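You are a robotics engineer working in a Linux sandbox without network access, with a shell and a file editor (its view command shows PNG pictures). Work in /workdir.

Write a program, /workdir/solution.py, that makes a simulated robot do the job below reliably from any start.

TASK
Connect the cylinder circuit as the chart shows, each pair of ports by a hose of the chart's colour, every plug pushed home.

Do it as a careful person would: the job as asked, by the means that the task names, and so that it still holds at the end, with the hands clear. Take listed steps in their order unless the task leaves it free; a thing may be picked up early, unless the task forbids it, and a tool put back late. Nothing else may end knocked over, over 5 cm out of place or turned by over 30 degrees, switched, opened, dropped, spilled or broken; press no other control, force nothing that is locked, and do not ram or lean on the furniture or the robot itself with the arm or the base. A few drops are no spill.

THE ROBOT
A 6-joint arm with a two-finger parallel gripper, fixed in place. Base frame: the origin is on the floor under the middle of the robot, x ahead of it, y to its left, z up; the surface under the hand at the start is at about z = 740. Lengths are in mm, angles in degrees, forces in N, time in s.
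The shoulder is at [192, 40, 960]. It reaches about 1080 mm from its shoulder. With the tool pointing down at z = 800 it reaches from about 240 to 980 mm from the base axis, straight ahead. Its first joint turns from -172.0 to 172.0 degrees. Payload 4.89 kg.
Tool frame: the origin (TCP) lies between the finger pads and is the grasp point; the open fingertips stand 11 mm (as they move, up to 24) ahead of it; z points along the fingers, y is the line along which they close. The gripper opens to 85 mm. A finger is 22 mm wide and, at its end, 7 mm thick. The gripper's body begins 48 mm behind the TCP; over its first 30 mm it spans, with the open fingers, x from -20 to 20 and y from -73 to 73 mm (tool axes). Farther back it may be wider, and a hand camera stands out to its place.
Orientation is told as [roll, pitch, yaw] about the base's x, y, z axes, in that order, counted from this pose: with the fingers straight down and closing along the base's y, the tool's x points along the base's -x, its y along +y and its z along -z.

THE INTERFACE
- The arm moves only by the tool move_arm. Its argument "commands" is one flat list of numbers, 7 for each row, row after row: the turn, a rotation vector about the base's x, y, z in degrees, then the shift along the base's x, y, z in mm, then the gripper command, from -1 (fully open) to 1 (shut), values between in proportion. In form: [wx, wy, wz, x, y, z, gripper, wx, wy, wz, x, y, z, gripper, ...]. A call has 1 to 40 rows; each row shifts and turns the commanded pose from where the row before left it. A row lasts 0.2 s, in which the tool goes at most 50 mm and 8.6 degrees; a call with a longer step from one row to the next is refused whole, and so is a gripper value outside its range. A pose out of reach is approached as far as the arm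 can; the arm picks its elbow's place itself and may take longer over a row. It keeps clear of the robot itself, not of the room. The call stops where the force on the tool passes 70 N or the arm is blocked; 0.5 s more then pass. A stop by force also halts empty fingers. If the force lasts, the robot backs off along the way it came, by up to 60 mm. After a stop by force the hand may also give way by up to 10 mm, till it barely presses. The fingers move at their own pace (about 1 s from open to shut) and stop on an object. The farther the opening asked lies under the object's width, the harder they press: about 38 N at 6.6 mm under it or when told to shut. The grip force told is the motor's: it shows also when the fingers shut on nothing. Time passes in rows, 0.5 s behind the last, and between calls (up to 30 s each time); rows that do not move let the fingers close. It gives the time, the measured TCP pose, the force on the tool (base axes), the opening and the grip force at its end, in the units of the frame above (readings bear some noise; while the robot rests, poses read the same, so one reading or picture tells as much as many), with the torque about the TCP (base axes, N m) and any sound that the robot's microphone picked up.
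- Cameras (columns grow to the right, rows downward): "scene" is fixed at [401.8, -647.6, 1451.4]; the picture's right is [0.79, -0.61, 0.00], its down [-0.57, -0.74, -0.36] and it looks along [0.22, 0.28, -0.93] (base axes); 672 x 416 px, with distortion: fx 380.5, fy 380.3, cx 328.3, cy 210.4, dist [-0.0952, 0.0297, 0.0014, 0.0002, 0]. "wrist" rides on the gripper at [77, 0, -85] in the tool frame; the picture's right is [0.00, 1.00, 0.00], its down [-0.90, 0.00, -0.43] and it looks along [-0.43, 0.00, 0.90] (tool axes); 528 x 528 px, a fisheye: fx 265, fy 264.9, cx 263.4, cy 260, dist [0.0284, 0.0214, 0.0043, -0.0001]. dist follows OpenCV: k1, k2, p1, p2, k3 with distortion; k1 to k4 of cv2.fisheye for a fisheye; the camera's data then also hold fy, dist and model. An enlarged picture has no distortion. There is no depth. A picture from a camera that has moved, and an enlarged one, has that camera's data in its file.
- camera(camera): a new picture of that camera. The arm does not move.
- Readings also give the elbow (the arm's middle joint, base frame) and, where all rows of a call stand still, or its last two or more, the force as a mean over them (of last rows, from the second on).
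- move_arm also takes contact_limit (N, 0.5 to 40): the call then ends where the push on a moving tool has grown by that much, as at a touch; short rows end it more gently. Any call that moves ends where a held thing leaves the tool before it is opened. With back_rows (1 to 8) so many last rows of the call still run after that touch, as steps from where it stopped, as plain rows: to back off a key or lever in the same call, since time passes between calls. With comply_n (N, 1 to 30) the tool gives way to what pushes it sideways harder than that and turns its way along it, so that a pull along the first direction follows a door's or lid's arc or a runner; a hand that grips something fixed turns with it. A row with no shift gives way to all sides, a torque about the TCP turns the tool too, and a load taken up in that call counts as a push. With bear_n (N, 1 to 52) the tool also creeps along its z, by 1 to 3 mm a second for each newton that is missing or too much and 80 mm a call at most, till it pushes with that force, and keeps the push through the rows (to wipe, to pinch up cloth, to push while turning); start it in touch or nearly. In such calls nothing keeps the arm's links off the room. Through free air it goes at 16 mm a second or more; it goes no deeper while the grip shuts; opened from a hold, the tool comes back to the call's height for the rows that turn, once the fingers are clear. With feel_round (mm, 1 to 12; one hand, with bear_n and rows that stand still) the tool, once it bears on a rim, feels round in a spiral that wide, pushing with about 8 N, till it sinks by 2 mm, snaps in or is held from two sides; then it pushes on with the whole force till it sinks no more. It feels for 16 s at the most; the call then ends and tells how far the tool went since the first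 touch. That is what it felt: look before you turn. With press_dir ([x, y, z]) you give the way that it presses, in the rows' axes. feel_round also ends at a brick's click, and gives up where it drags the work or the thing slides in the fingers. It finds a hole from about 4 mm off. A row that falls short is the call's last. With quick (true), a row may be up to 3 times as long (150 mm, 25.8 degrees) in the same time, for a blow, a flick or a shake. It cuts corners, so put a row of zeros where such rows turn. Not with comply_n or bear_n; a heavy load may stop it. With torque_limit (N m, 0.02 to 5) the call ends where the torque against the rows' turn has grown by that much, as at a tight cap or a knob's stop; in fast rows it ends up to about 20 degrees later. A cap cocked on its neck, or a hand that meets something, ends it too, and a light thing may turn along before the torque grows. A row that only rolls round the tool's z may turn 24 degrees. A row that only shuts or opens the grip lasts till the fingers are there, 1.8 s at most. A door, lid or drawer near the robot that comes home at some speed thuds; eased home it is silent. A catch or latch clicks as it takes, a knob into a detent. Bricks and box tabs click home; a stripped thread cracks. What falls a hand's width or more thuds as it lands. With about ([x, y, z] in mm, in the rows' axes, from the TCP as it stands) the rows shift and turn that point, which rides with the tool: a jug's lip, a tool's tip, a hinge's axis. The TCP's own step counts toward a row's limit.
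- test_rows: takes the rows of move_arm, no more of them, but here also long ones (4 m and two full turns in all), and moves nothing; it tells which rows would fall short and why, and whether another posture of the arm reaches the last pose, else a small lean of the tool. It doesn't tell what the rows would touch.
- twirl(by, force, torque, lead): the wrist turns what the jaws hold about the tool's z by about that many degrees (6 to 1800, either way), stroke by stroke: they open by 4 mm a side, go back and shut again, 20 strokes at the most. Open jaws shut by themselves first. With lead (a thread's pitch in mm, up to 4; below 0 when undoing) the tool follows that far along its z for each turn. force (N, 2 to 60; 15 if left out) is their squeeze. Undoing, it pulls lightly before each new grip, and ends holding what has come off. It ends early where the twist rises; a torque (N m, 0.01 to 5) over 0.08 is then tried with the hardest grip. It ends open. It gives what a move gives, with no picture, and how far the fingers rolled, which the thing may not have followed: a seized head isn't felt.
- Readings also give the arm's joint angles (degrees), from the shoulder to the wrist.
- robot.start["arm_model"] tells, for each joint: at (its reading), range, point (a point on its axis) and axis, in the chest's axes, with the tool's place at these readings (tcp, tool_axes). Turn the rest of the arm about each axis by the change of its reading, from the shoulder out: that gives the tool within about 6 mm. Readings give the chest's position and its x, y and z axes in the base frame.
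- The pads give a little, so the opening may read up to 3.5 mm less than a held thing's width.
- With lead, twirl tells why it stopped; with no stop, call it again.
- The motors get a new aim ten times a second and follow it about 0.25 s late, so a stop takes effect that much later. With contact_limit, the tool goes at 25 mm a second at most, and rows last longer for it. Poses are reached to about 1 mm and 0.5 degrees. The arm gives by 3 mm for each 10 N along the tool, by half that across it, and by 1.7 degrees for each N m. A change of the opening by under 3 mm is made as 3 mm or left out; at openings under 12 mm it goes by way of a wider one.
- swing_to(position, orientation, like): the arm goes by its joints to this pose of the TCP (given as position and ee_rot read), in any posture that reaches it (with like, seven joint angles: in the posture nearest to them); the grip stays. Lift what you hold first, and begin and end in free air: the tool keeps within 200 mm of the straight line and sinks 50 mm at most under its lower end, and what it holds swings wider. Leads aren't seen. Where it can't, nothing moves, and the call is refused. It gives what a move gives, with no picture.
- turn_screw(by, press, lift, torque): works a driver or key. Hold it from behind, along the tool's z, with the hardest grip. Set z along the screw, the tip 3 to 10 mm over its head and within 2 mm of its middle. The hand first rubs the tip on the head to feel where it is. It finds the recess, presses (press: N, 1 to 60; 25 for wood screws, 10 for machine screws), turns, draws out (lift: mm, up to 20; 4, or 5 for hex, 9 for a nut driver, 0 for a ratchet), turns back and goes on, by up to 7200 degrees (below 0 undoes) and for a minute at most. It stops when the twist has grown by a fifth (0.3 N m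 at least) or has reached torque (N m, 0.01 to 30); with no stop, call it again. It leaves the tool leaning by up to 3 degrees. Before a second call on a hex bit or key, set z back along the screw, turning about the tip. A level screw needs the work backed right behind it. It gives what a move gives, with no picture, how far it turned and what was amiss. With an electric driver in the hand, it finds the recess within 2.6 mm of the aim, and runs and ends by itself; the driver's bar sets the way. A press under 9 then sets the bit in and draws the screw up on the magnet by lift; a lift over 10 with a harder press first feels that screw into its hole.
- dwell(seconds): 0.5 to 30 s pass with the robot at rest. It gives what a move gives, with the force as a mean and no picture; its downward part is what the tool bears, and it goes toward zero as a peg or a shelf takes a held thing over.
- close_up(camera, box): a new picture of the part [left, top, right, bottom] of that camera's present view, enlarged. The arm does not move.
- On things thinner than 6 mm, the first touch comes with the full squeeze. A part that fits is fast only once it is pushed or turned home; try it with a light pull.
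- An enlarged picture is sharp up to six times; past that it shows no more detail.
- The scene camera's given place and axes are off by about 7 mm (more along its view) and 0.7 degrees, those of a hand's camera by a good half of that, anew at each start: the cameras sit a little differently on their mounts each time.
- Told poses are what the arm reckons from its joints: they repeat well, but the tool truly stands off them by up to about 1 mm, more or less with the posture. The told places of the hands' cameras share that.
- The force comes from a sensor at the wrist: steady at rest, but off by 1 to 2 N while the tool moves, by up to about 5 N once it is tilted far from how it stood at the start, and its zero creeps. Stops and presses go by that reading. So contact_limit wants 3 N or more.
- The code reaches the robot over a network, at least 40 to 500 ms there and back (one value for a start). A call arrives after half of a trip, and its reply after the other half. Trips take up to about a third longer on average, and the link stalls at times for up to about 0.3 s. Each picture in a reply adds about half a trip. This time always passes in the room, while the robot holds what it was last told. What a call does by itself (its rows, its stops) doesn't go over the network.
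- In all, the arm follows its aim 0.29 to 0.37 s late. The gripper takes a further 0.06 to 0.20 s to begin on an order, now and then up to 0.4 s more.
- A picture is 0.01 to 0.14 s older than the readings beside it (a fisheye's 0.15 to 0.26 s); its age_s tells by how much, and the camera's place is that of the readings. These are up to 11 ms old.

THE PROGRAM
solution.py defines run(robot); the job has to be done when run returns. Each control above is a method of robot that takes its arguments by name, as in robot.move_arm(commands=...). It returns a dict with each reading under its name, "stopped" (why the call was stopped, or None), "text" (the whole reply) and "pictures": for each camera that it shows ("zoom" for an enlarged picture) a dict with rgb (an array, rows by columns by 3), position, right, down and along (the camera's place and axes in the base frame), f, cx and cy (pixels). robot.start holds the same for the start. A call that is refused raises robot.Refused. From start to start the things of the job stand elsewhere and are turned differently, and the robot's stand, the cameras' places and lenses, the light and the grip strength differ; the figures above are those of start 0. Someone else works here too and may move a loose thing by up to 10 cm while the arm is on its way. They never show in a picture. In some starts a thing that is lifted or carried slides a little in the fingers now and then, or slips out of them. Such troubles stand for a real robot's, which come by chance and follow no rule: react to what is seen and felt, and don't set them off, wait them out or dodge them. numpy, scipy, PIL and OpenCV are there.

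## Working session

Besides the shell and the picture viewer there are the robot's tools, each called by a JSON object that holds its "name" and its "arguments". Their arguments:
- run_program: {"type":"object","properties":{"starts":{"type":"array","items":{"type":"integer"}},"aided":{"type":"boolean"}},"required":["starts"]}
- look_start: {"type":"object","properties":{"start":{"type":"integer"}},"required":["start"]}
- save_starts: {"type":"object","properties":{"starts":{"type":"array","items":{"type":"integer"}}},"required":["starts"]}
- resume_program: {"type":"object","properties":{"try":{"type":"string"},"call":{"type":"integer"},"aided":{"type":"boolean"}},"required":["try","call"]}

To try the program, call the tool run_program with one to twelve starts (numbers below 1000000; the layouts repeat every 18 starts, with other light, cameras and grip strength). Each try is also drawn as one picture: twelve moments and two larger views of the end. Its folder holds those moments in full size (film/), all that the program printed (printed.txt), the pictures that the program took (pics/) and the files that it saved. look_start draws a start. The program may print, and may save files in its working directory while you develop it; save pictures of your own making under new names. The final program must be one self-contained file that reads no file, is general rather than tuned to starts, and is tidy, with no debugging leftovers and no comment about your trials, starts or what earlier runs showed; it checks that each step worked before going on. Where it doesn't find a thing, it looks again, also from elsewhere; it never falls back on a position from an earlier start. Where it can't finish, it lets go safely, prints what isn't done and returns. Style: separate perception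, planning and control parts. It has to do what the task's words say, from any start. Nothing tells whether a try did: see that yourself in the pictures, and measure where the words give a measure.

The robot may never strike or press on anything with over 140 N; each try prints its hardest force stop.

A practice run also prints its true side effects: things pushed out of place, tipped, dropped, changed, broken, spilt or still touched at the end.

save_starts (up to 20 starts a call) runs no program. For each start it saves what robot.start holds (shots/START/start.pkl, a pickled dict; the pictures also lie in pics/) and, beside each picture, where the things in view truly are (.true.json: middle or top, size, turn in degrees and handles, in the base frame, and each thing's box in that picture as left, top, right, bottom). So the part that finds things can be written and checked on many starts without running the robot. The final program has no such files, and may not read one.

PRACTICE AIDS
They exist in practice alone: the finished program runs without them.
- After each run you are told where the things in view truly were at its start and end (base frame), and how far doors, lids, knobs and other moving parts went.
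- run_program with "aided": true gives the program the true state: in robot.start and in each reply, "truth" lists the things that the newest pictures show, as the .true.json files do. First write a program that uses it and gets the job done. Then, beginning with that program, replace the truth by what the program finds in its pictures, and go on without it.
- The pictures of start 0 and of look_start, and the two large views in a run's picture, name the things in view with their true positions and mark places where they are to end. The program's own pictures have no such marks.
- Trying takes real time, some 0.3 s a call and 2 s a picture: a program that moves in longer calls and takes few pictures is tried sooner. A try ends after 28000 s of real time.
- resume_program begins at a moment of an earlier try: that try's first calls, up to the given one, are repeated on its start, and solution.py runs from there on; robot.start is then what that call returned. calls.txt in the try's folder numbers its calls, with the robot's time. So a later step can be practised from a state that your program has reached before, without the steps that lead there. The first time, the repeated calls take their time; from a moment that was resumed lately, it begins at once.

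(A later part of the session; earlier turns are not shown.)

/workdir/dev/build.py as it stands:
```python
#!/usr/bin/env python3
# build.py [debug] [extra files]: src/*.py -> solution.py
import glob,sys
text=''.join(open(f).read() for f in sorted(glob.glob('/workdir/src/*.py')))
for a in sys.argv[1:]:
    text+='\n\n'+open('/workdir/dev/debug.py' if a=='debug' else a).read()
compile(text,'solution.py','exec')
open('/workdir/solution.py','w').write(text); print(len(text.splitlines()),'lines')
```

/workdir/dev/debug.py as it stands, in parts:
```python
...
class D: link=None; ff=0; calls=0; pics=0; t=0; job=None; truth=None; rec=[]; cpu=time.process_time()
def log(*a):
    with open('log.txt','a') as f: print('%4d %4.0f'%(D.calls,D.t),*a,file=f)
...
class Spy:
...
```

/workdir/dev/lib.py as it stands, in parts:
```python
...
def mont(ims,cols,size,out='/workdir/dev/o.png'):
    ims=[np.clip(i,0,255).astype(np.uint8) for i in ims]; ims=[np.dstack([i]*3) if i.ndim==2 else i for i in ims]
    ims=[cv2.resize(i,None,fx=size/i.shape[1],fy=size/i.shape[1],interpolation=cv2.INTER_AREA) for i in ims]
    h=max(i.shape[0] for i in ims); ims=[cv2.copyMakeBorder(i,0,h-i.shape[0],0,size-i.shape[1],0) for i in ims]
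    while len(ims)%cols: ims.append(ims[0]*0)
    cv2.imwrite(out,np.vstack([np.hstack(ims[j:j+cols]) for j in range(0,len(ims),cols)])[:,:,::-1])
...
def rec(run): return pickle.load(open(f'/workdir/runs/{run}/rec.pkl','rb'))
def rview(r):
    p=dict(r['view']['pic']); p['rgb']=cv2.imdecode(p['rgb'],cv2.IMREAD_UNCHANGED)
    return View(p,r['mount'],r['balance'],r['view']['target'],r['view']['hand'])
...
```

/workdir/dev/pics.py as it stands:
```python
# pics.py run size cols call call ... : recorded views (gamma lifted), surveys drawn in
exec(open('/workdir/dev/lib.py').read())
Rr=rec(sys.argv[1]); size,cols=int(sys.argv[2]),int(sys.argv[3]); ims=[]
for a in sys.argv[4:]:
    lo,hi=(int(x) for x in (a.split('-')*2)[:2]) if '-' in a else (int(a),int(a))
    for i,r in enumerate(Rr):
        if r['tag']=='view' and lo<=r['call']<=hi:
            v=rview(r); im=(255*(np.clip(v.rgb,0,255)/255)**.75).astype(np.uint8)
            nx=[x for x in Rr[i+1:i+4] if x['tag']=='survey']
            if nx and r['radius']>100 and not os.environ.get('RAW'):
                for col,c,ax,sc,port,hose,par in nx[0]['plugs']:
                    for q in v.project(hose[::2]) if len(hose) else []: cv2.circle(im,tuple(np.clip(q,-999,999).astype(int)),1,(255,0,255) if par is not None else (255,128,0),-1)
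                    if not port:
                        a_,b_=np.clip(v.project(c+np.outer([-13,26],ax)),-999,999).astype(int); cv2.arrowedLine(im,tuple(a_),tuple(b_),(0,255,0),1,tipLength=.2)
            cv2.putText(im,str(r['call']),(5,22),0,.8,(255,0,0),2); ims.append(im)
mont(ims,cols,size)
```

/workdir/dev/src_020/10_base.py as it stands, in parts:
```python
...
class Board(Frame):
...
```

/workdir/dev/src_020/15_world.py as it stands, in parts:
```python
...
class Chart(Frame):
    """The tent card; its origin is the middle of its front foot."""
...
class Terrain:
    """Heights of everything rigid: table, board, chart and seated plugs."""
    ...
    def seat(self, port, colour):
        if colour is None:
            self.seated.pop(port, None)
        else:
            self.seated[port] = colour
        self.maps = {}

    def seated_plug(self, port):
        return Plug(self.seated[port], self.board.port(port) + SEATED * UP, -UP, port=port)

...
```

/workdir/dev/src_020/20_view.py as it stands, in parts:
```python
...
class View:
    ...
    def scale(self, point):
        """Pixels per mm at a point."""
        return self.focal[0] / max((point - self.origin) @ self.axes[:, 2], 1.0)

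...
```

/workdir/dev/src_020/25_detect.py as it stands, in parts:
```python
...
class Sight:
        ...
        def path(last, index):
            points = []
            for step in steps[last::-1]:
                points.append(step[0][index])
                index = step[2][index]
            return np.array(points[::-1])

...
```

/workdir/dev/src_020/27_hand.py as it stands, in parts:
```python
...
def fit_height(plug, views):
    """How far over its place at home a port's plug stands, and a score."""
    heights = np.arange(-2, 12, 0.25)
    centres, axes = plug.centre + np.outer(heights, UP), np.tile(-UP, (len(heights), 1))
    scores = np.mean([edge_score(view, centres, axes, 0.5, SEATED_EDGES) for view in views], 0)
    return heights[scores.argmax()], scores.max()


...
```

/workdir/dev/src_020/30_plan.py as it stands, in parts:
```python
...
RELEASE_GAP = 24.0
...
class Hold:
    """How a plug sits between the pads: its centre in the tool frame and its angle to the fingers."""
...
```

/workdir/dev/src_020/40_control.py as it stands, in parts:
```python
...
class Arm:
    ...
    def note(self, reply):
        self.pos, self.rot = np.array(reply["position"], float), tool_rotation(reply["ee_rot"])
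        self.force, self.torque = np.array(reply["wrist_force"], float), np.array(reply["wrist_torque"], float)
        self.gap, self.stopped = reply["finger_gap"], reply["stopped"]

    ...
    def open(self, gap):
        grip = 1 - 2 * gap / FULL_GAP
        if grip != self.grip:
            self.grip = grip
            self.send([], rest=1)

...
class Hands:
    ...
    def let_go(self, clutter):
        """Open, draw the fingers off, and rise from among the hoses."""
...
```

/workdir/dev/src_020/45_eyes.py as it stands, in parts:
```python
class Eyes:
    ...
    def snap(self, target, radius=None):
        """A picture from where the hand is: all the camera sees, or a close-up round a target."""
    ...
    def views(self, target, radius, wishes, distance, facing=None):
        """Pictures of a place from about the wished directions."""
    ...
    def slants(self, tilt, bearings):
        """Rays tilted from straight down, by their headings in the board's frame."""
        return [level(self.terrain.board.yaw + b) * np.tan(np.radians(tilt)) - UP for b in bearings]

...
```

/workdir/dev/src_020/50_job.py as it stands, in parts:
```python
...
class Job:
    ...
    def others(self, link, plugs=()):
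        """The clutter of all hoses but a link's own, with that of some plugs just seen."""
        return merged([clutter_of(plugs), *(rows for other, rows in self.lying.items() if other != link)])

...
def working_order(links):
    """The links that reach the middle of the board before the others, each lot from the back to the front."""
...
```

```bash
cd /workdir && cat > dev/x_resume.py <<'E'
LINKS=[('P1','green 1','blue'),('P2','valve 1','blue'),('P3','red 1','blue'),('green 2','valve 14','yellow'),('red 2','valve 12','yellow'),('valve 4','A','black'),('valve 2','B','black')]
def restored(robot,RUN,CALL,grip):
    Rr=pickle.load(open(f'/workdir/runs/{RUN}/rec.pkl','rb')); r=[r for r in Rr if r['tag']=='view' and r['call']<=CALL][-1]
    st=pickle.load(open('/workdir/shots/%d/start.pkl'%int(RUN.split('start')[1]),'rb'))
    class R:
        start=st; Refused=robot.Refused
        def __getattr__(s,n): return getattr(robot,n)
    D.job=j=Job(Spy(R())); j.arm.note(robot.dwell(seconds=.5)); j.arm.grip=grip
    o,y,e,c,s=r['terrain']; T=j.planner.terrain=Terrain(Board(o,y),e,Chart(*c)); T.seated=dict(s); T.chart.links=LINKS
    j.eyes.mount,j.eyes.balance=r['mount'],r['balance']; j.links=working_order(LINKS)
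    j.planner.pairs={a:b for k in LINKS for a,b in (k[:2],k[1::-1])}
    ly=[x for x in Rr if x['tag']=='lying' and x['call']<=CALL]; j.lying=dict(ly[-1]['lying']) if ly else {}
    if grip==1: j.hands.hold=Hold(**r['hold'])
    return j
def run(robot):
    try: probe(robot)
    except BaseException: log(traceback.format_exc()); print(traceback.format_exc()[-600:])
    finally: pickle.dump(D.rec,open('rec.pkl','wb'))
E
cat > dev/x_p1.py <<'E'
def probe(robot):
    j=restored(robot,'021_start70',355,1.0); T=j.terrain; T.seat('valve 14','yellow'); p=T.seated_plug('valve 14')
    v=j.eyes.snap(p.centre,29); print('held',fit_height(p,[v]))
    j.arm.open(RELEASE_GAP); v=j.eyes.snap(p.centre,29); print('open',fit_height(p,[v]))
    j.hands.let_go(j.others(LINKS[3]))
    for port in T.seated:
        p=T.seated_plug(port); vs=j.eyes.views(p.centre,40,j.eyes.slants(44,(30,150,270)),300); print(port,fit_height(p,vs),[fit_height(p,[v])[0] for v in vs])
E
python3 dev/build.py debug dev/x_resume.py dev/x_p1.py
```

```text
2228 lines
```

{"name": "save_starts", "arguments": {"starts": [70,60]}}

```text
shots/70: start.pkl, pics/000_scene.true.json, pics/000_wrist.true.json
shots/60: start.pkl, pics/000_scene.true.json, pics/000_wrist.true.json
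```

{"name": "resume_program", "arguments": {"try": "021_start70", "call": 355}}

```text
start 70: the program ran to its end; ended at 1162 s after 57 calls; force stops 0; side effects: none; picture: runs/023_start70/film.png
truly, at the start (base frame, mm): blue hose middle [812.0, -79.0, 743.0]; blue hose plug middle [713.0, -87.0, 747.0], turned 104.0 degrees; blue hose plug middle [726.0, -129.0, 747.0], turned 106.0 degrees; yellow hose middle [871.0, -116.0, 743.0]; yellow hose plug middle [776.0, -146.0, 747.0], turned -59.0 degrees; yellow hose plug middle [798.0, -184.0, 747.0], turned 118.0 degrees; blue hose middle [923.0, -122.0, 745.0]; blue hose plug middle [850.0, -189.0, 747.0], turned -48.0 degrees; blue hose plug middle [884.0, -214.0, 747.0], turned -34.0 degrees; black hose middle [1008.0, -239.0, 743.0]; black hose plug middle [910.0, -255.0, 747.0], turned -66.0 degrees; black hose plug middle [926.0, -296.0, 747.0], turned 111.0 degrees; blue hose middle [357.0, -584.0, 743.0]; blue hose plug middle [367.0, -486.0, 747.0], turned -14.0 degrees; blue hose plug middle [408.0, -500.0, 747.0], turned 161.0 degrees; yellow hose middle [414.0, -598.0, 747.0]
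truly, at the end (base frame, mm): blue hose middle [600.0, -377.0, 821.0]; blue hose plug middle [646.0, -363.0, 799.0], turned 92.0 degrees; blue hose plug middle [581.0, -297.0, 799.0], turned -165.0 degrees; yellow hose middle [702.0, -318.0, 809.0]; yellow hose plug middle [752.0, -274.0, 799.0], turned -90.0 degrees; yellow hose plug middle [706.0, -326.0, 801.0], turned -172.0 degrees; blue hose middle [910.0, -114.0, 743.0]; blue hose plug middle [843.0, -185.0, 747.0], turned -26.0 degrees; blue hose plug middle [875.0, -208.0, 747.0], turned 140.0 degrees; black hose middle [758.0, -351.0, 808.0]; black hose plug middle [700.0, -380.0, 799.0], turned -149.0 degrees; black hose plug middle [814.0, -378.0, 799.0], turned 114.0 degrees; blue hose plug middle [367.0, -486.0, 747.0], turned -14.0 degrees; blue hose plug middle [408.0, -500.0, 747.0], turned 161.0 degrees; yellow hose middle [414.0, -598.0, 747.0]; yellow hose plug middle [473.0, -524.0, 748.0], turned -52.0 degrees
held (np.float64(1.5), np.float32(0.67530936))
open (np.float64(2.0), np.float32(0.73695487))
valve 4 (np.float64(0.0), np.float32(0.5611089)) [np.float64(-0.5), np.float64(0.75), np.float64(-0.25)]
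A (np.float64(-0.25), np.float32(0.504696)) [np.float64(-0.5), np.float64(0.0), np.float64(7.0)]
B (np.float64(0.0), np.float32(0.5805127)) [np.float64(0.0), np.float64(-0.25), np.float64(0.0)]
valve 2 (np.float64(0.25), np.float32(0.49777928)) [np.float64(-1.0), np.float64(0.5), np.float64(0.0)]
valve 1 (np.float64(-0.25), np.float32(0.642606)) [np.float64(-0.5), np.float64(-0.25), np.float64(-0.25)]
P2 (np.float64(-0.5), np.float32(0.6175158)) [np.float64(0.0), np.float64(-0.25), np.float64(-1.0)]
green 2 (np.float64(-0.25), np.float32(0.6511672)) [np.float64(0.25), np.float64(-0.5), np.float64(-0.75)]
valve 14 (np.float64(2.0), np.float32(0.57235366)) [np.float64(2.5), np.float64(2.0), np.float64(1.75)]
```

```bash
cd /workdir && cat > dev/t_retry.py <<'E'
import glob,re,sys,numpy as np
for f in sorted(glob.glob('/workdir/runs/0[1-9]*/log.txt')):
    if int(f.split('/')[-2][:3])<int(sys.argv[1]): continue
    L=open(f).read().split('\n'); P=[]
    for l in L:
        m=re.search(r'^ *(\d+).*push (.*) h (-?\d+) from',l)
        if m: P.append(dict(call=m.group(1),port=m.group(2),h=m.group(3),snap=False,low=99,F=0,n=0))
        m=re.match(r' *(\d+) +\d+ +\[(.*?)\] \[(.*?)\]',l)
        if m and P: P[-1]['low']=min(P[-1]['low'],float(m.group(2).split()[2])); P[-1]['F']=max(P[-1]['F'],float(m.group(3).split()[2])); P[-1]['n']+=1
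        if 'HEARD snap' in l and P: P[-1]['snap']=True
    for i,p in enumerate(P):
        if not p['snap']: print(f.split('/')[-2],p['call'],p['port'],'h',p['h'],'low',p['low'],'F',p['F'],'->',*([P[i+1][k] for k in ('call','port','h','snap')] if i+1<len(P) else []))
E
python3 dev/t_retry.py 12; dev/lg 021_start60 215 470 150
```

```text
012_start14 667 B h -164 low -9.5 F 28.8 -> 682 B 165 True
012_start2 283 valve 14 h 155 low -13.3 F 30.5 -> 295 valve 14 155 True
013_start28 814 valve 2 h 104 low -16.0 F 25.0 -> 827 valve 2 104 False
013_start28 827 valve 2 h 104 low -16.5 F 25.4 -> 859 B 174 True
019_start39 253 valve 14 h -75 low -15.7 F 22.7 -> 270 valve 14 -114 False
019_start39 270 valve 14 h -114 low -9.8 F 23.5 -> 315 valve 14 -75 True
019_start39 346 green 2 h -155 low -6.6 F 24.4 -> 361 green 2 -115 True
021_start60 151 B h 164 low -0.1 F 0.2 -> 163 B -124 True
021_start60 243 valve 1 h -75 low -1.8 F 0 -> 255 valve 1 -45 False
021_start60 255 valve 1 h -45 low -2.5 F 9.3 -> 357 valve 1 -14 False
021_start60 357 valve 1 h -14 low -13.6 F 25.0 -> 372 valve 1 -55 True
021_start60 464 green 2 h 34 low -12.3 F 22.8 -> 479 green 2 -54 False
021_start60 479 green 2 h -54 low -18.5 F 22.9 -> 562 green 2 -75 True
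021_start60 600 valve 14 h -115 low -0.0 F 0 -> 612 valve 14 -115 True
021_start60 690 red 2 h -125 low -16.8 F 23.7 -> 706 red 2 -85 False
021_start60 706 red 2 h -85 low -12.1 F 32.9 -> 789 valve 12 -95 True
021_start60 894 P1 h -95 low -1.5 F 0 -> 906 P1 -135 True
021_start62 316 valve 14 h -74 low -16.6 F 29.5 -> 331 valve 14 -114 True
021_start64 119 B h 165 low -2.2 F 1.0 -> 131 B 165 True
021_start66 154 valve 2 h -65 low -16.2 F 25.7 -> 202 valve 2 -24 True
021_start70 331 valve 14 h -84 low -12.5 F 33.4 -> 346 valve 14 -75 True
218 review: unseen [] LOST []
218 loops 4-A n64 top66| 2-B n61 top58
218 ===== ('P2', 'valve 1', 'blue')
224 survey [-293 42 -43] blu[-246 -104 -40] h19 e-1 s0.85|blu[-230 21 -40] h0 e0 s0.79 L0.90|blu[-230 64 -40] h0 e0 s0.79 L0.90
232 fit 3 blu[-231 21 -41 ] h0 e0 s0.84 L0.90 
232 take lean 40 back 0 gap 27 cost 0 rpy [0 50 45 ]
236 held 14 34 [0 0 0]
237 LAY valve 1 spot [-224 -19 -38] phi -175 side -75 rows 71 top 384
243 push valve 1 h -75 from [1 -6] 
255 push valve 1 h -45 from [18 -5] 
281 PUT DOWN at [-260 99 -39]
290 survey [-246 37 -28] blu[-246 -105 -41] h20 e-1 s0.80 L0.36|blu[-238 26 -40] h-25 e-2 s0.77 L0.83|blu[-259 75 -40] h73 e-7 s0.72 L0.83|blu[-231 -1
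298 fit 3 blu[-238 27 -40] h-26 e0 s0.84 L0.83 
298 take lean 70 back 0 gap 27 cost 0 rpy [0 20 18]
302 held 14 33 [-0 0 0]
306 PUT DOWN at [-380 -100 -39]
314 survey [-323 -19 -28] blu[-231 -145 -41] h20 e0 s0.78 L0.92|blu[-246 -104 -41] h19 e0 s0.78 L0.92|blu[-345 -48 -38] h24 e-20 s0.77 L0.88|blu[-377 
321 fit 3 blu[-346 -49 -37 ] h24 e-18 s0.83 L0.88 
321 take lean 50 back 0 gap 27 cost 1 rpy [7 21 74]
325 held 14 33 [0 0 -0]
330 PUT DOWN at [-320 40 -39]
338 survey [-353 -25 -30] blu[-247 -104 -40] h19 e-2 s0.78 L0.84|blu[-320 39 -38] h57 e-22 s0.76 L0.86|blu[-232 -145 -40] h18 e-4 s0.73 L0.84|blu[-369
346 fit 3 blu[-320 38 -37] h56 e-18 s0.81 L0.86 
346 take lean 40 back 0 gap 27 cost 0 rpy [0 31 102]
350 held 14 33 [-0 0 0]
351 LAY valve 1 spot [-217 58 -38] phi 164 side -15 rows 69 top 385
357 push valve 1 h -14 from [1 -0] 
372 push valve 1 h -55 from [12 14] 
409 survey [-130 35 -20 ] blu[-202 99 -34] h-179 e-34 s0.65 L0.90>valve 1|blu[-246 -105 -40] h20 e-1 s0.57|blu[-231 -147 -41] h22 e4 s0.46|blu[-2 23 6
417 fit 3 blu[-200 99 -34 ] h179 e-27 s0.83 L0.90>valve 1 
417 take lean 45 back 0 gap 27 cost 1 rpy [6 16 -129]
421 held 14 33 [0 0 0]
425 push P2 h -135 from [-1 -0] 
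441 review: unseen [] LOST []
441 loops 4-A n49 top83| 2-B n61 top56|P2- 1 n61 top151
441 ===== ('green 2', 'valve 14', 'yellow')
447 survey [-338 -30 -41] yel[-278 -54 -40] h-6 e0 s0.78 L0.92|yel[-277 -12 -40] h-2 e0 s0.77 L0.92
454 fit 3 yel[-279 -54 -40] h-6 e0 s0.82 L0.92 
454 take lean 40 back 0 gap 27 cost 0 rpy [0 50 38]
458 held 14 33 [0 0 -0]
459 LAY green 2 spot [-355 -44 -38] phi -165 side 34 rows 69 top 384
464 push green 2 h 34 from [1 -0] 
```

```bash
cd /workdir && f(){ awk -v a=$2 -v b=$3 '$1>=a && $1<=b' runs/$1/log.txt | sed -E 's/^ *([0-9]+) +[0-9]+ +/\1 /; s/ +/ /g' | cut -c1-150; echo; }; f 021_start60 149 175; f 021_start60 237 268; f 021_start60 355 402;  f 021_start60 462 495
```

```text
150 hold lean 45.3 dtip [0. 1.7 0.4] s0.59
151 push B h 164 from [-2. 1.] ring-model [-0.8 -0.4] 
152 [-0.9 1. 7.1] [-0.5 1.7 -1.1] 14.1 
153 [-1.4 0.3 0. ] [-0.8 2. 0.2] 14.1 stop
154 [-1.5 0.1 4.9] [-0.3 2. -1.3] 14.1 
155 [0.1 0.2 6.9] [-0.6 1.4 -1.6] 14.1 
156 [-0.1 0.4 -0.1] [-0.5 2.1 -0.1] 14.1 stop
157 [0.2 0.2 5.1] [-0.7 1.8 -1.4] 14.1 
158 [-3. 0.8 7.1] [-0.6 1.9 -1.4] 14.1 
159 [-2.8 0. 0.2] [-0.5 1.5 -0.1] 14.1 stop
160 [-2.7 0.2 5.2] [-0.6 1.6 -1.7] 14.1 
162 hold lean 45.1 dtip [ 0.2 -1.6 0.2] s0.52
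163 push B h -124 from [18. 6.] ring-model [-0.5 -0.2] 
164 [-15.2 -11.3 2.1] [ 1.6 -1.7 -1.1] 14.1 
165 [7.1 6.1 2.9] [ 1.5 -2.4 -1.3] 14.1 
166 [-1.4 0.1 6.7] [ 1.6 -1.8 -1.4] 14.1 
167 [-0.4 0.2 -4.2] [ 4.8 -1.9 5.5] 14.1 
168 [-0.6 0.3 -9.1] [ 4.6 -2.9 15.6] 14.1 
169 HEARD snap
169 [ -0.9 0.3 -13.4] [ 3.4 -1.5 10.9] 14.1 
170 [ -0.9 0.3 -13.4] [ 1.5 -2.7 5.4] 14.1 

237 hold lean 42.7 dtip [ 0.1 -0.7 -0.4] s0.56
237 LAY valve 1 spot [-224.2 -19.1 -38.2] phi -175 side -75 rows 71 top 384
242 hold lean 53.1 dtip [ 0.1 5.5 -0.1] s0.54
243 push valve 1 h -75 from [ 1. -6.] ring-model [-0.4 -0. ] 
244 [-1.5 -0.2 6.9] [ 4.6 0.8 -1.4] 14.1 
245 [-1.6 -0.5 -1.5] [ 4.6 1.2 -0.3] 14.1 stop
246 [-1.5 -0.3 5. ] [ 4.3 1.2 -1.6] 14.1 
247 [-0.3 -0.6 7.1] [ 4.3 1. -2.1] 14.1 
248 [ 0.2 0.4 -1.8] [4.2 1.1 0. ] 14.1 stop
249 [0.5 0.7 5.3] [ 4.5 1. -1.8] 14.1 
250 [-3.6 0.2 7.2] [ 4.6 1.1 -1.5] 14.1 
251 [-2.7 -0.3 -1.3] [ 4.4 1.3 -0.1] 14.1 stop
252 [-2.7 -0.1 5.2] [ 4.3 0.6 -2. ] 14.1 
254 hold lean 52.6 dtip [ 0. 0. -0.] s0.54
255 push valve 1 h -45 from [18. -5.] ring-model [-0.1 0.1] 
256 [15.8 -9.6 2.3] [ 2.8 3.5 -1.1] 14.1 
257 [-8. 4.8 2.1] [ 2.9 3. -1.2] 14.1 
258 [-1.8 -0. 7.2] [ 2.8 3.1 -1.3] 14.1 
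259 [-1. 0.4 -1.7] [3.4 2.9 0. ] 14.1 stop
260 [-0.8 0.5 5. ] [ 3.2 3.4 -1.5] 14.1 
261 [-0.9 1.6 7. ] [ 3.1 3.3 -1.4] 14.1 
262 [-1. 1.4 -1.5] [2.8 2.9 0.2] 14.1 stop
263 [-0.7 1.4 4.7] [ 2.8 2.9 -1.4] 14.1 
264 [-2.5 -1.3 7.5] [ 3.1 3.3 -1.2] 14.1 
265 [-2.6 -1.4 -1.7] [ 3.2 3.2 -0.8] 14.1 stop
266 [-2.7 -1.3 4.7] [ 2.8 3.2 -1.4] 14.1 
267 [-2.4 1.6 7.3] [ 3.1 3.1 -1.4] 14.1 
268 [-2.5 1.6 -1.7] [ 3.5 2.9 -0.1] 14.1 stop

356 hold lean 42.4 dtip [ 0.1 0.3 -0.1] s0.55
357 push valve 1 h -14 from [ 1. -0.] ring-model [-0.5 0.2] 
358 [-1.1 0.6 7.5] [-0.5 2.4 -0.9] 14.1 
359 [-2.7 -0.3 -5.3] [-1.2 3.3 5.5] 14.1 
360 [-2.5 -0.4 -9.7] [-0.8 2.2 1.2] 14.1 stop
361 [-2.6 -0.4 -9.7] [-0.9 3.7 6. ] 14.1 
362 [-2.5 -0.4 -9.7] [-1. 3.9 8.3] 14.1 
363 [-2.6 -0.4 -9.7] [-1.2 5. 13.6] 14.1 
364 [-2.6 -0.5 -9.8] [-2.7 3.8 18.3] 14.1 
365 [-2.7 -0.4 -9.9] [ 0.6 5.5 20.8] 14.1 
366 [ -2.8 -0.5 -10.2] [-1.1 3.2 22.9] 14.1 
367 [ -2.8 -0.8 -11.8] [-1.3 3.5 24.6] 14.1 
368 [ -2.9 -0.4 -13.6] [-1.4 3.2 25. ] 14.1 
369 [-2.7 1.6 3.5] [-0.3 2.5 -1.4] 14.1 
371 hold lean 43.1 dtip [-2.7 -2.5 -0. ] s0.51
372 push valve 1 h -55 from [12. 14.] ring-model [-0.3 -0. ] 
373 [ -5.4 -17.9 2.1] [ 2.5 2.3 -0.5] 14.1 
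374 [1.8 8.4 2.1] [ 3. 2.1 -0.9] 14.1 
375 [-1.3 1. 6.6] [ 2.5 2.6 -1.4] 14.1 
376 [-1.3 -0.1 -2.2] [ 3.1 2. -0.1] 14.1 stop
377 [-1.3 -0.1 5.4] [ 2.6 2.2 -1.5] 14.1 
378 [-0.1 1.2 7.3] [ 2.8 2. -1.7] 14.1 
379 [-0.5 1.2 -2.2] [ 2.7 2.5 -0.6] 14.1 stop
380 [-0.5 1.3 5.5] [ 3. 2.4 -1. ] 14.1 
381 [-2.3 -1.5 7.1] [ 3. 2.6 -1.1] 14.1 
382 [-2.2 -1.5 -2.2] [ 4.3 3.1 11. ] 14.1 
383 [-2.1 -1.1 3.7] [ 2.8 2.2 -0.9] 14.1 
384 [-2.4 1.2 6.7] [ 2.5 2.3 -0.8] 14.1 
385 [-2.7 1.1 -2.2] [2.8 2.5 0.1] 14.1 stop
386 [-2.8 1.2 4.9] [ 2.5 2.6 -1.3] 14.1 
387 [-1. -1.1 7.1] [ 2.3 3. -1.1] 14.1 
388 [-0.7 -1.2 -2.3] [ 3.7 3.4 11.1] 14.1 
389 [-0.2 -1. 4. ] [ 2.6 2.3 -1.1] 14.1 
390 [ 1.8 -0.6 7.2] [ 2.3 2.6 -1. ] 14.1 
391 [ 1.2 0.3 -2.2] [3.3 3.1 8.7] 14.1 
392 [1.4 0.2 3.8] [ 2.4 2.3 -1.2] 14.1 
393 [-4.2 0.4 6.6] [ 2.6 2.5 -1.1] 14.1 
394 [-4.9 -0.1 -5.4] [0. 2.5 3.5] 13.7 
395 [-5.1 0. -9.2] [ 4.2 2. 17.5] 13.7 
396 [-5.1 0.1 -9.6] [ 4. 1.9 20.4] 13.7 
397 [ -5.3 -0.1 -10. ] [ 3.8 1.9 23.1] 13.7 
398 [ -5.5 -0.4 -11.4] [ 2.4 3.6 23.7] 13.7 
399 HEARD snap
399 [ -6.2 -0.2 -16.2] [ 1.1 2. 16.8] 13.7 
400 [ -6. -0.2 -16.2] [-1. 2.6 7.5] 13.7 

463 hold lean 43.9 dtip [0. 0.3 0.2] s0.61
464 push green 2 h 34 from [ 1. -0.] ring-model [-0.6 -0.6] 
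465 [0.8 0.4 6.8] [-0.9 -1.2 -0.4] 14.1 
466 [-0.8 -0.1 -4.8] [-3.1 -0.2 5. ] 14.1 
467 [-0.3 0. -7.8] [-1.7 -1. 1.4] 14.1 stop
468 [-0.4 -0. -7.8] [-1.8 -3.1 5.5] 14.1 
469 [-0.5 0. -7.8] [-2.2 -0.3 8.4] 14.1 
470 [-0.5 0. -7.7] [-2.7 -1.6 13. ] 14.1 
471 [-0.4 -0. -7.8] [-1.4 -0.5 18.1] 14.1 
472 [-0.5 0. -8. ] [-2.1 -0.1 21. ] 14.1 
473 [-0.2 -0.3 -9.5] [-1.7 -0.1 22.7] 14.1 
474 [ -0.2 -0.2 -10.7] [-2.1 -0.2 22.8] 14.1 
475 [ 0.1 -0.2 -12.3] [-2.2 0.1 22.7] 14.1 
476 [-1.4 0.8 2.6] [-0.6 -1.4 -0.9] 14.1 
478 hold lean 43.4 dtip [-3. -4.5 0. ] s0.50
479 push green 2 h -54 from [ 3. 20.] ring-model [-0.8 0.1] 
480 [-14.3 -13.5 2.2] [ 2.4 2.8 -0.5] 14.1 
481 [7.3 6.6 2.6] [ 2.2 2.9 -0.9] 14.1 
482 [0.1 0.4 6.3] [ 2.6 2.4 -1.2] 14.1 
483 [-0.1 0.2 -2. ] [2.7 3.8 8.6] 14.1 
484 [0.3 0.3 2.9] [ 2.2 2.4 -1. ] 14.1 
485 [0.6 1.6 7.6] [ 2.5 2.3 -0.8] 14.1 
486 [ 0.7 1.2 -2. ] [3.1 3.4 8.3] 14.1 
487 [1. 1. 2.8] [ 2.3 2.8 -1.3] 14.1 
488 [-0.7 -1.2 7.2] [ 2.2 2.8 -1.5] 14.1 
489 [-0.9 -1.2 -2.1] [3. 3.2 8.4] 14.1 
490 [-0.5 -1.2 3.5] [ 2. 2.9 -0.8] 14.1 
491 [-1.2 0.7 6.7] [ 2.1 2.8 -1.2] 14.1 
492 [-1.2 1.7 -2.1] [ 4. 3.5 10.1] 14.1 
493 [-0.9 1.7 3.3] [ 2.4 2.7 -1.5] 14.1 
494 [ 0.8 -1.1 7.3] [ 2.2 2.8 -1.3] 14.1 
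495 [ 0.8 -0.8 -2. ] [3.3 3.6 8.2] 14.1 
```

```bash
cd /workdir && RAW=1 python3 dev/pics.py 021_start60 320 5 150-151 242-243 254-255 356-357 371-372 463-464 478-479 689-690 705-706 893-894
```

```text
(no output)
```

View /workdir/dev/o.png

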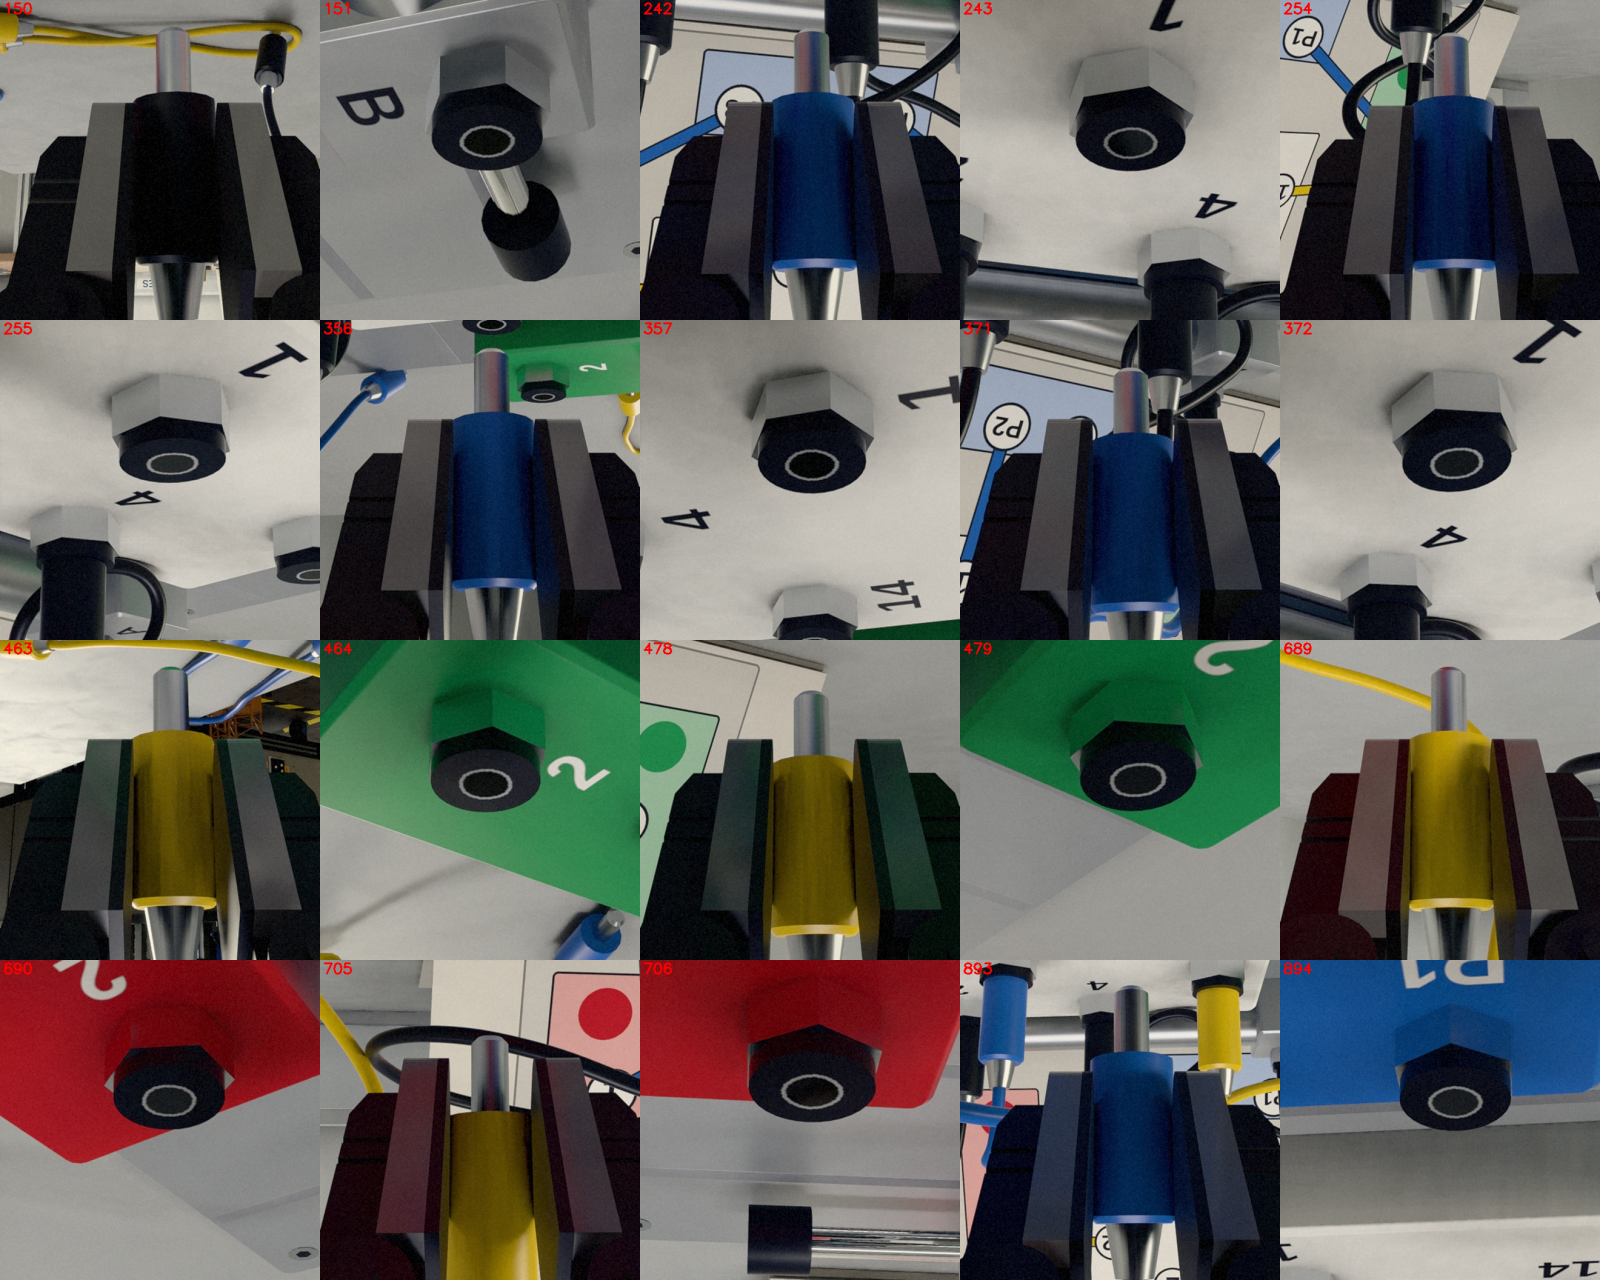

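```bash
cd /workdir && cat > dev/t_lean.py <<'E'
import glob,re,sys,numpy as np
np.set_printoptions(precision=1,suppress=True,linewidth=220)
for f in sorted(glob.glob('/workdir/runs/019*/log.txt')+glob.glob('/workdir/runs/021*/log.txt')):
    out=[]; col=None; plan=None; first=False
    for l in open(f):
        m=re.search(r"===== .*'(\w+)'\)",l)
        if m: col=m.group(1)
        m=re.search(r'take lean (\d+)',l)
        if m: plan=int(m.group(1)); first=True
        m=re.search(r'hold lean ([\d.]+) dtip \[(.*?)\] s([\d.]+)',l)
        if m and first: out.append((col,float(m.group(1))-plan,float(m.group(2).split()[1]),float(m.group(3)))); first=False
    s=''
    for c in ('black','blue','yellow'):
        a=np.array([o[1:] for o in out if o[0]==c]); s+=' %s lean %4.1f±%.1f side %4.1f±%.1f s%.2f |'%(c[:3],a[:,0].mean(),a[:,0].std(),a[:,1].mean(),a[:,1].std(),a[:,2].mean())
    print(f.split('/')[-2],s)
E
python3 dev/t_lean.py; grep -E "hold lean|take lean" runs/021_start60/log.txt | sed -E 's/^ *([0-9]+) +[0-9]+ +/\1 /; s/ +/ /g; s/back.*//; s/hold lean//; s/dtip//' | tr '\n' ';' | sed -E 's/;([0-9]+ take)/\n\1/g'; cat dev/t_held2.py | head -40
```

```text
019_start36  bla lean  2.3±2.8 side  1.2±1.3 s0.58 | blu lean  0.1±0.7 side  0.1±0.3 s0.57 | yel lean  0.1±0.0 side -0.1±0.3 s0.60 |
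019_start37  bla lean  0.8±0.8 side -0.2±0.4 s0.52 | blu lean  0.3±0.6 side -0.4±0.2 s0.53 | yel lean  0.0±0.9 side -0.8±0.3 s0.53 |
019_start39  bla lean  0.4±0.3 side -0.1±0.7 s0.54 | blu lean  0.4±0.5 side  0.3±0.5 s0.52 | yel lean -5.1±10.9 side -4.2±7.8 s0.53 |
019_start42  bla lean  0.4±0.6 side  0.1±0.5 s0.52 | blu lean  0.5±0.8 side -0.0±0.5 s0.54 | yel lean  0.1±0.3 side  0.0±0.4 s0.55 |
019_start43  bla lean -0.1±0.1 side -0.2±0.1 s0.51 | blu lean  0.0±0.2 side  0.2±0.4 s0.53 | yel lean  0.2±0.5 side -0.4±0.2 s0.53 |
019_start46  bla lean  0.3±0.6 side -0.3±0.3 s0.57 | blu lean  0.0±0.2 side -0.2±0.2 s0.57 | yel lean  0.4±0.4 side  0.2±0.4 s0.57 |
019_start47  bla lean  1.2±1.4 side  0.2±0.9 s0.54 | blu lean -0.1±0.7 side -0.2±0.4 s0.54 | yel lean  3.6±6.3 side  1.0±1.8 s0.53 |
019_start48  bla lean  0.1±1.2 side -0.1±0.7 s0.54 | blu lean -0.2±0.6 side -0.2±0.2 s0.52 | yel lean  0.2±0.1 side -0.1±0.2 s0.54 |
019_start49  bla lean  0.5±0.5 side  0.6±0.4 s0.55 | blu lean -0.5±1.0 side -0.4±1.2 s0.56 | yel lean  0.9±1.1 side  1.0±0.5 s0.53 |
019_start50  bla lean  0.6±0.3 side  0.3±0.2 s0.54 | blu lean  0.1±0.3 side -0.1±0.3 s0.55 | yel lean  0.6±0.8 side  0.3±0.4 s0.57 |
019_start51  bla lean  0.4±0.1 side -0.6±0.3 s0.52 | blu lean  0.3±0.5 side -0.6±0.4 s0.54 | yel lean -0.1±0.2 side -0.7±0.3 s0.53 |
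019_start53  bla lean  0.1±0.7 side  0.2±0.3 s0.54 | blu lean  0.1±0.6 side -0.1±0.4 s0.56 | yel lean  0.4±0.5 side -0.2±0.2 s0.57 |
021_start54  bla lean -0.2±0.3 side -0.1±0.2 s0.56 | blu lean  0.3±1.6 side  0.3±0.5 s0.58 | yel lean -0.0±0.5 side  0.1±0.3 s0.58 |
021_start56  bla lean  0.5±0.5 side  0.3±0.4 s0.58 | blu lean  0.1±0.6 side -0.2±0.3 s0.56 | yel lean  0.3±0.7 side  0.1±0.6 s0.57 |
021_start58  bla lean -0.1±0.7 side -0.4±0.4 s0.53 | blu lean  0.2±0.4 side -0.4±0.5 s0.55 | yel lean  0.0±0.4 side -0.4±0.4 s0.58 |
021_start59  bla lean  0.2±0.8 side -0.3±0.3 s0.55 | blu lean  0.3±0.7 side  0.0±0.5 s0.55 | yel lean -0.5±1.6 side -0.6±1.6 s0.56 |
021_start60  bla lean  1.5±2.3 side -1.4±1.9 s0.55 | blu lean  0.5±2.3 side -1.1±1.6 s0.53 | yel lean  2.1±1.6 side -0.8±1.5 s0.54 |
021_start62  bla lean  0.7±0.4 side  0.4±0.4 s0.48 | blu lean  0.5±0.5 side -0.0±0.4 s0.53 | yel lean  0.5±0.4 side  0.0±0.4 s0.54 |
021_start63  bla lean -0.8±1.6 side  0.2±0.6 s0.53 | blu lean  0.3±0.8 side -0.1±1.0 s0.53 | yel lean  0.2±1.1 side  0.1±0.7 s0.55 |
021_start64  bla lean  1.3±2.1 side  1.0±1.9 s0.52 | blu lean  0.3±0.6 side  0.2±0.8 s0.52 | yel lean  1.9±1.8 side  0.9±1.2 s0.55 |
021_start66  bla lean  0.5±1.5 side  0.2±1.2 s0.54 | blu lean -0.1±0.5 side -0.2±0.4 s0.56 | yel lean  0.2±0.2 side  0.2±0.8 s0.58 |
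021_start67  bla lean  0.5±0.8 side -0.1±0.5 s0.55 | blu lean -0.1±0.4 side -0.7±0.7 s0.55 | yel lean  1.0±0.8 side -0.1±0.2 s0.55 |
021_start68  bla lean  0.6±0.2 side  0.2±1.0 s0.56 | blu lean  0.1±0.5 side  0.4±0.5 s0.56 | yel lean  0.4±0.3 side  0.6±0.4 s0.59 |
021_start70  bla lean -0.0±0.2 side  0.2±0.4 s0.55 | blu lean  0.2±0.6 side  0.1±0.3 s0.57 | yel lean -0.0±0.2 side -0.4±0.4 s0.56 |
44 take lean 45 ;49  42.6  [ 0.4 -4.5 1.1] s0.48;52  46.2  [ 0.1 1.7 -0.4] s0.56
82 take lean 40 ;87  42.0  [ 0.4 0.1 -0.4] s0.58;89  44.1  [ 0.3 -0.2 -0. ] s0.65;119 BY HOSE take lean 90 
141 take lean 40 ;146  42.6  [ 0.2 0.3 -0.9] s0.56;150  45.3  [0. 1.7 0.4] s0.59;162  45.1  [ 0.2 -1.6 0.2] s0.52
186 take lean 40 ;191  43.8  [ 0.3 -1.5 0.8] s0.58;194  43.5  [ 0.5 -1.5 -0.1] s0.52
232 take lean 40 ;237  42.7  [ 0.1 -0.7 -0.4] s0.56;242  53.1  [ 0.1 5.5 -0.1] s0.54;254  52.6  [ 0. 0. -0.] s0.54
298 take lean 70 
321 take lean 50 ;326  45.7  [-0.3 -4.6 -0.2] s0.49
346 take lean 40 ;351  41.5  [ 0.5 -2.5 -0.4] s0.46;356  42.4  [ 0.1 0.3 -0.1] s0.55;371  43.1  [-2.7 -2.5 -0. ] s0.51
417 take lean 45 ;422  45.5  [ 0.3 0.6 -0.4] s0.50;424  48.3  [ 0.3 -0.1 0.1] s0.57
454 take lean 40 ;459  43.1  [ 0.4 -1.7 -0.7] s0.57;463  43.9  [0. 0.3 0.2] s0.61;478  43.4  [-3. -4.5 0. ] s0.50
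528 take lean 70 
551 take lean 45 ;556  47.3  [ 0. -0.3 -0.1] s0.58;561  45.3  [ 0.5 -2.2 -0.1] s0.57
591 take lean 50 ;596  48.7  [ 0.1 -0.2 -0.3] s0.53;599  50.8  [0.2 0.1 0.2] s0.67;611  50.9  [ 0. 0.1 -0. ] s0.67;657 BY HOSE take lean 90 
680 take lean 40 ;685  42.6  [ 0.1 0.2 -0. ] s0.57;689  50.5  [ 0.3 0.2 -0.3] s0.51;705  47.8  [-7.7 -3.1 0.1] s0.48
756 take lean 70 
779 take lean 40 ;784  43.5  [-0.1 0.9 0.2] s0.55;788  42.9  [ 0.5 -1.3 -0.2] s0.57
811 take lean 45 ;816  47.2  [ 0.4 -3.6 1.3] s0.47;819  49.4  [ 0.2 -0.4 0.2] s0.53
853 take lean 40 ;858  43.2  [ 0.2 -0.9 -0.5] s0.52;863  45.3  [0.3 1. 0.3] s0.57
886 take lean 45 ;891  44.3  [ 0.3 -1.3 -0.6] s0.59;893  44.8  [-0. 0.2 0.2] s0.66;905  48.1  [-0. 1.6 -0.1] s0.62
950 take lean 40 ;955  39.0  [ 0.5 -0. -0.1] s0.60;960  41.1  [ 0.4 -0.5 0.1] s0.60
985 take lean 40 ;990  42.1  [ 0.2 0.2 -0.1] s0.49;992  42.5  [ 0.5 -0.9 0. ] s0.50;exec(open('/workdir/dev/lib.py').read())
G=dict(globals()); exec(open('/workdir/dev/old_hand.py').read(),G); rows=[]
for run in sys.argv[1:]:
  for r in rec(run):
    if r['tag']=='view' and r['radius']==29:
        v=rview(r); H=Hold(**r['hold']); t=time.time(); a=fit_held(v,H.centre,H.lean); t=time.time()-t; b=G['fit_held'](v,H.centre,H.lean)
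        d=a[0]-b[0]; d=np.array([d@H.axis,d@H.side,d[1],a[1]-b[1],a[2],b[2]]); rows.append(d)
        if np.abs(d[:3]).max()>.7 or a[2]<.45: print(run,r['call'],d,'%.1fs'%t)
print(len(rows),np.mean(rows,0),np.std(rows,0),np.min(rows,0))
```

```bash
cd /workdir && cat > dev/mk_held.py <<'E'
# collects the in-hand pictures with the planned hold (as taken) into dev/held.pkl
exec(open('/workdir/dev/lib.py').read())
import re
out=[]
for run in sorted(os.path.basename(p) for p in glob.glob('/workdir/runs/019*')+glob.glob('/workdir/runs/021*')):
    takes=[int(l.split()[0]) for l in open(f'/workdir/runs/{run}/log.txt') if 'take lean' in l]
    cols=[(int(l.split()[0]),re.search(r"'(\w+)'\)",l).group(1)) for l in open(f'/workdir/runs/{run}/log.txt') if '=====' in l]
    last=None
    for r in rec(run):
        if r['tag']=='view' and r['radius']==29:
            t=max(x for x in takes if x<r['call'])
            if t!=last: last=t; first=dict(r['hold']); n=0
            out.append(dict(run=run,call=r['call'],n=n,col=[c for k,c in cols if k<=r['call']][-1],view=r['view'],mount=r['mount'],balance=r['balance'],taken=first,hold=r['hold'])); n+=1
pickle.dump(out,open('/workdir/dev/held.pkl','wb')); print(len(out))
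r=[x for x in out if x['run']=='021_start60' and x['call'] in (49,242,356,463,816,689)]; ims=[]
for x in r:
    v=rview(x); print(v.rgb.shape,v.scale(v.target)); ims.append((255*(np.clip(v.rgb,0,255)/255)**.6)[:, v.width//4:-v.width//4])
mont(ims,6,300)
E
python3 dev/mk_held.py
```

```text
707
(528, 528, 3) 10.150470031493574
(528, 528, 3) 10.144560207187569
(528, 528, 3) 9.995379041810974
(528, 528, 3) 10.060310226058798
(528, 528, 3) 10.16204417355207
(528, 528, 3) 10.163066640815677
```

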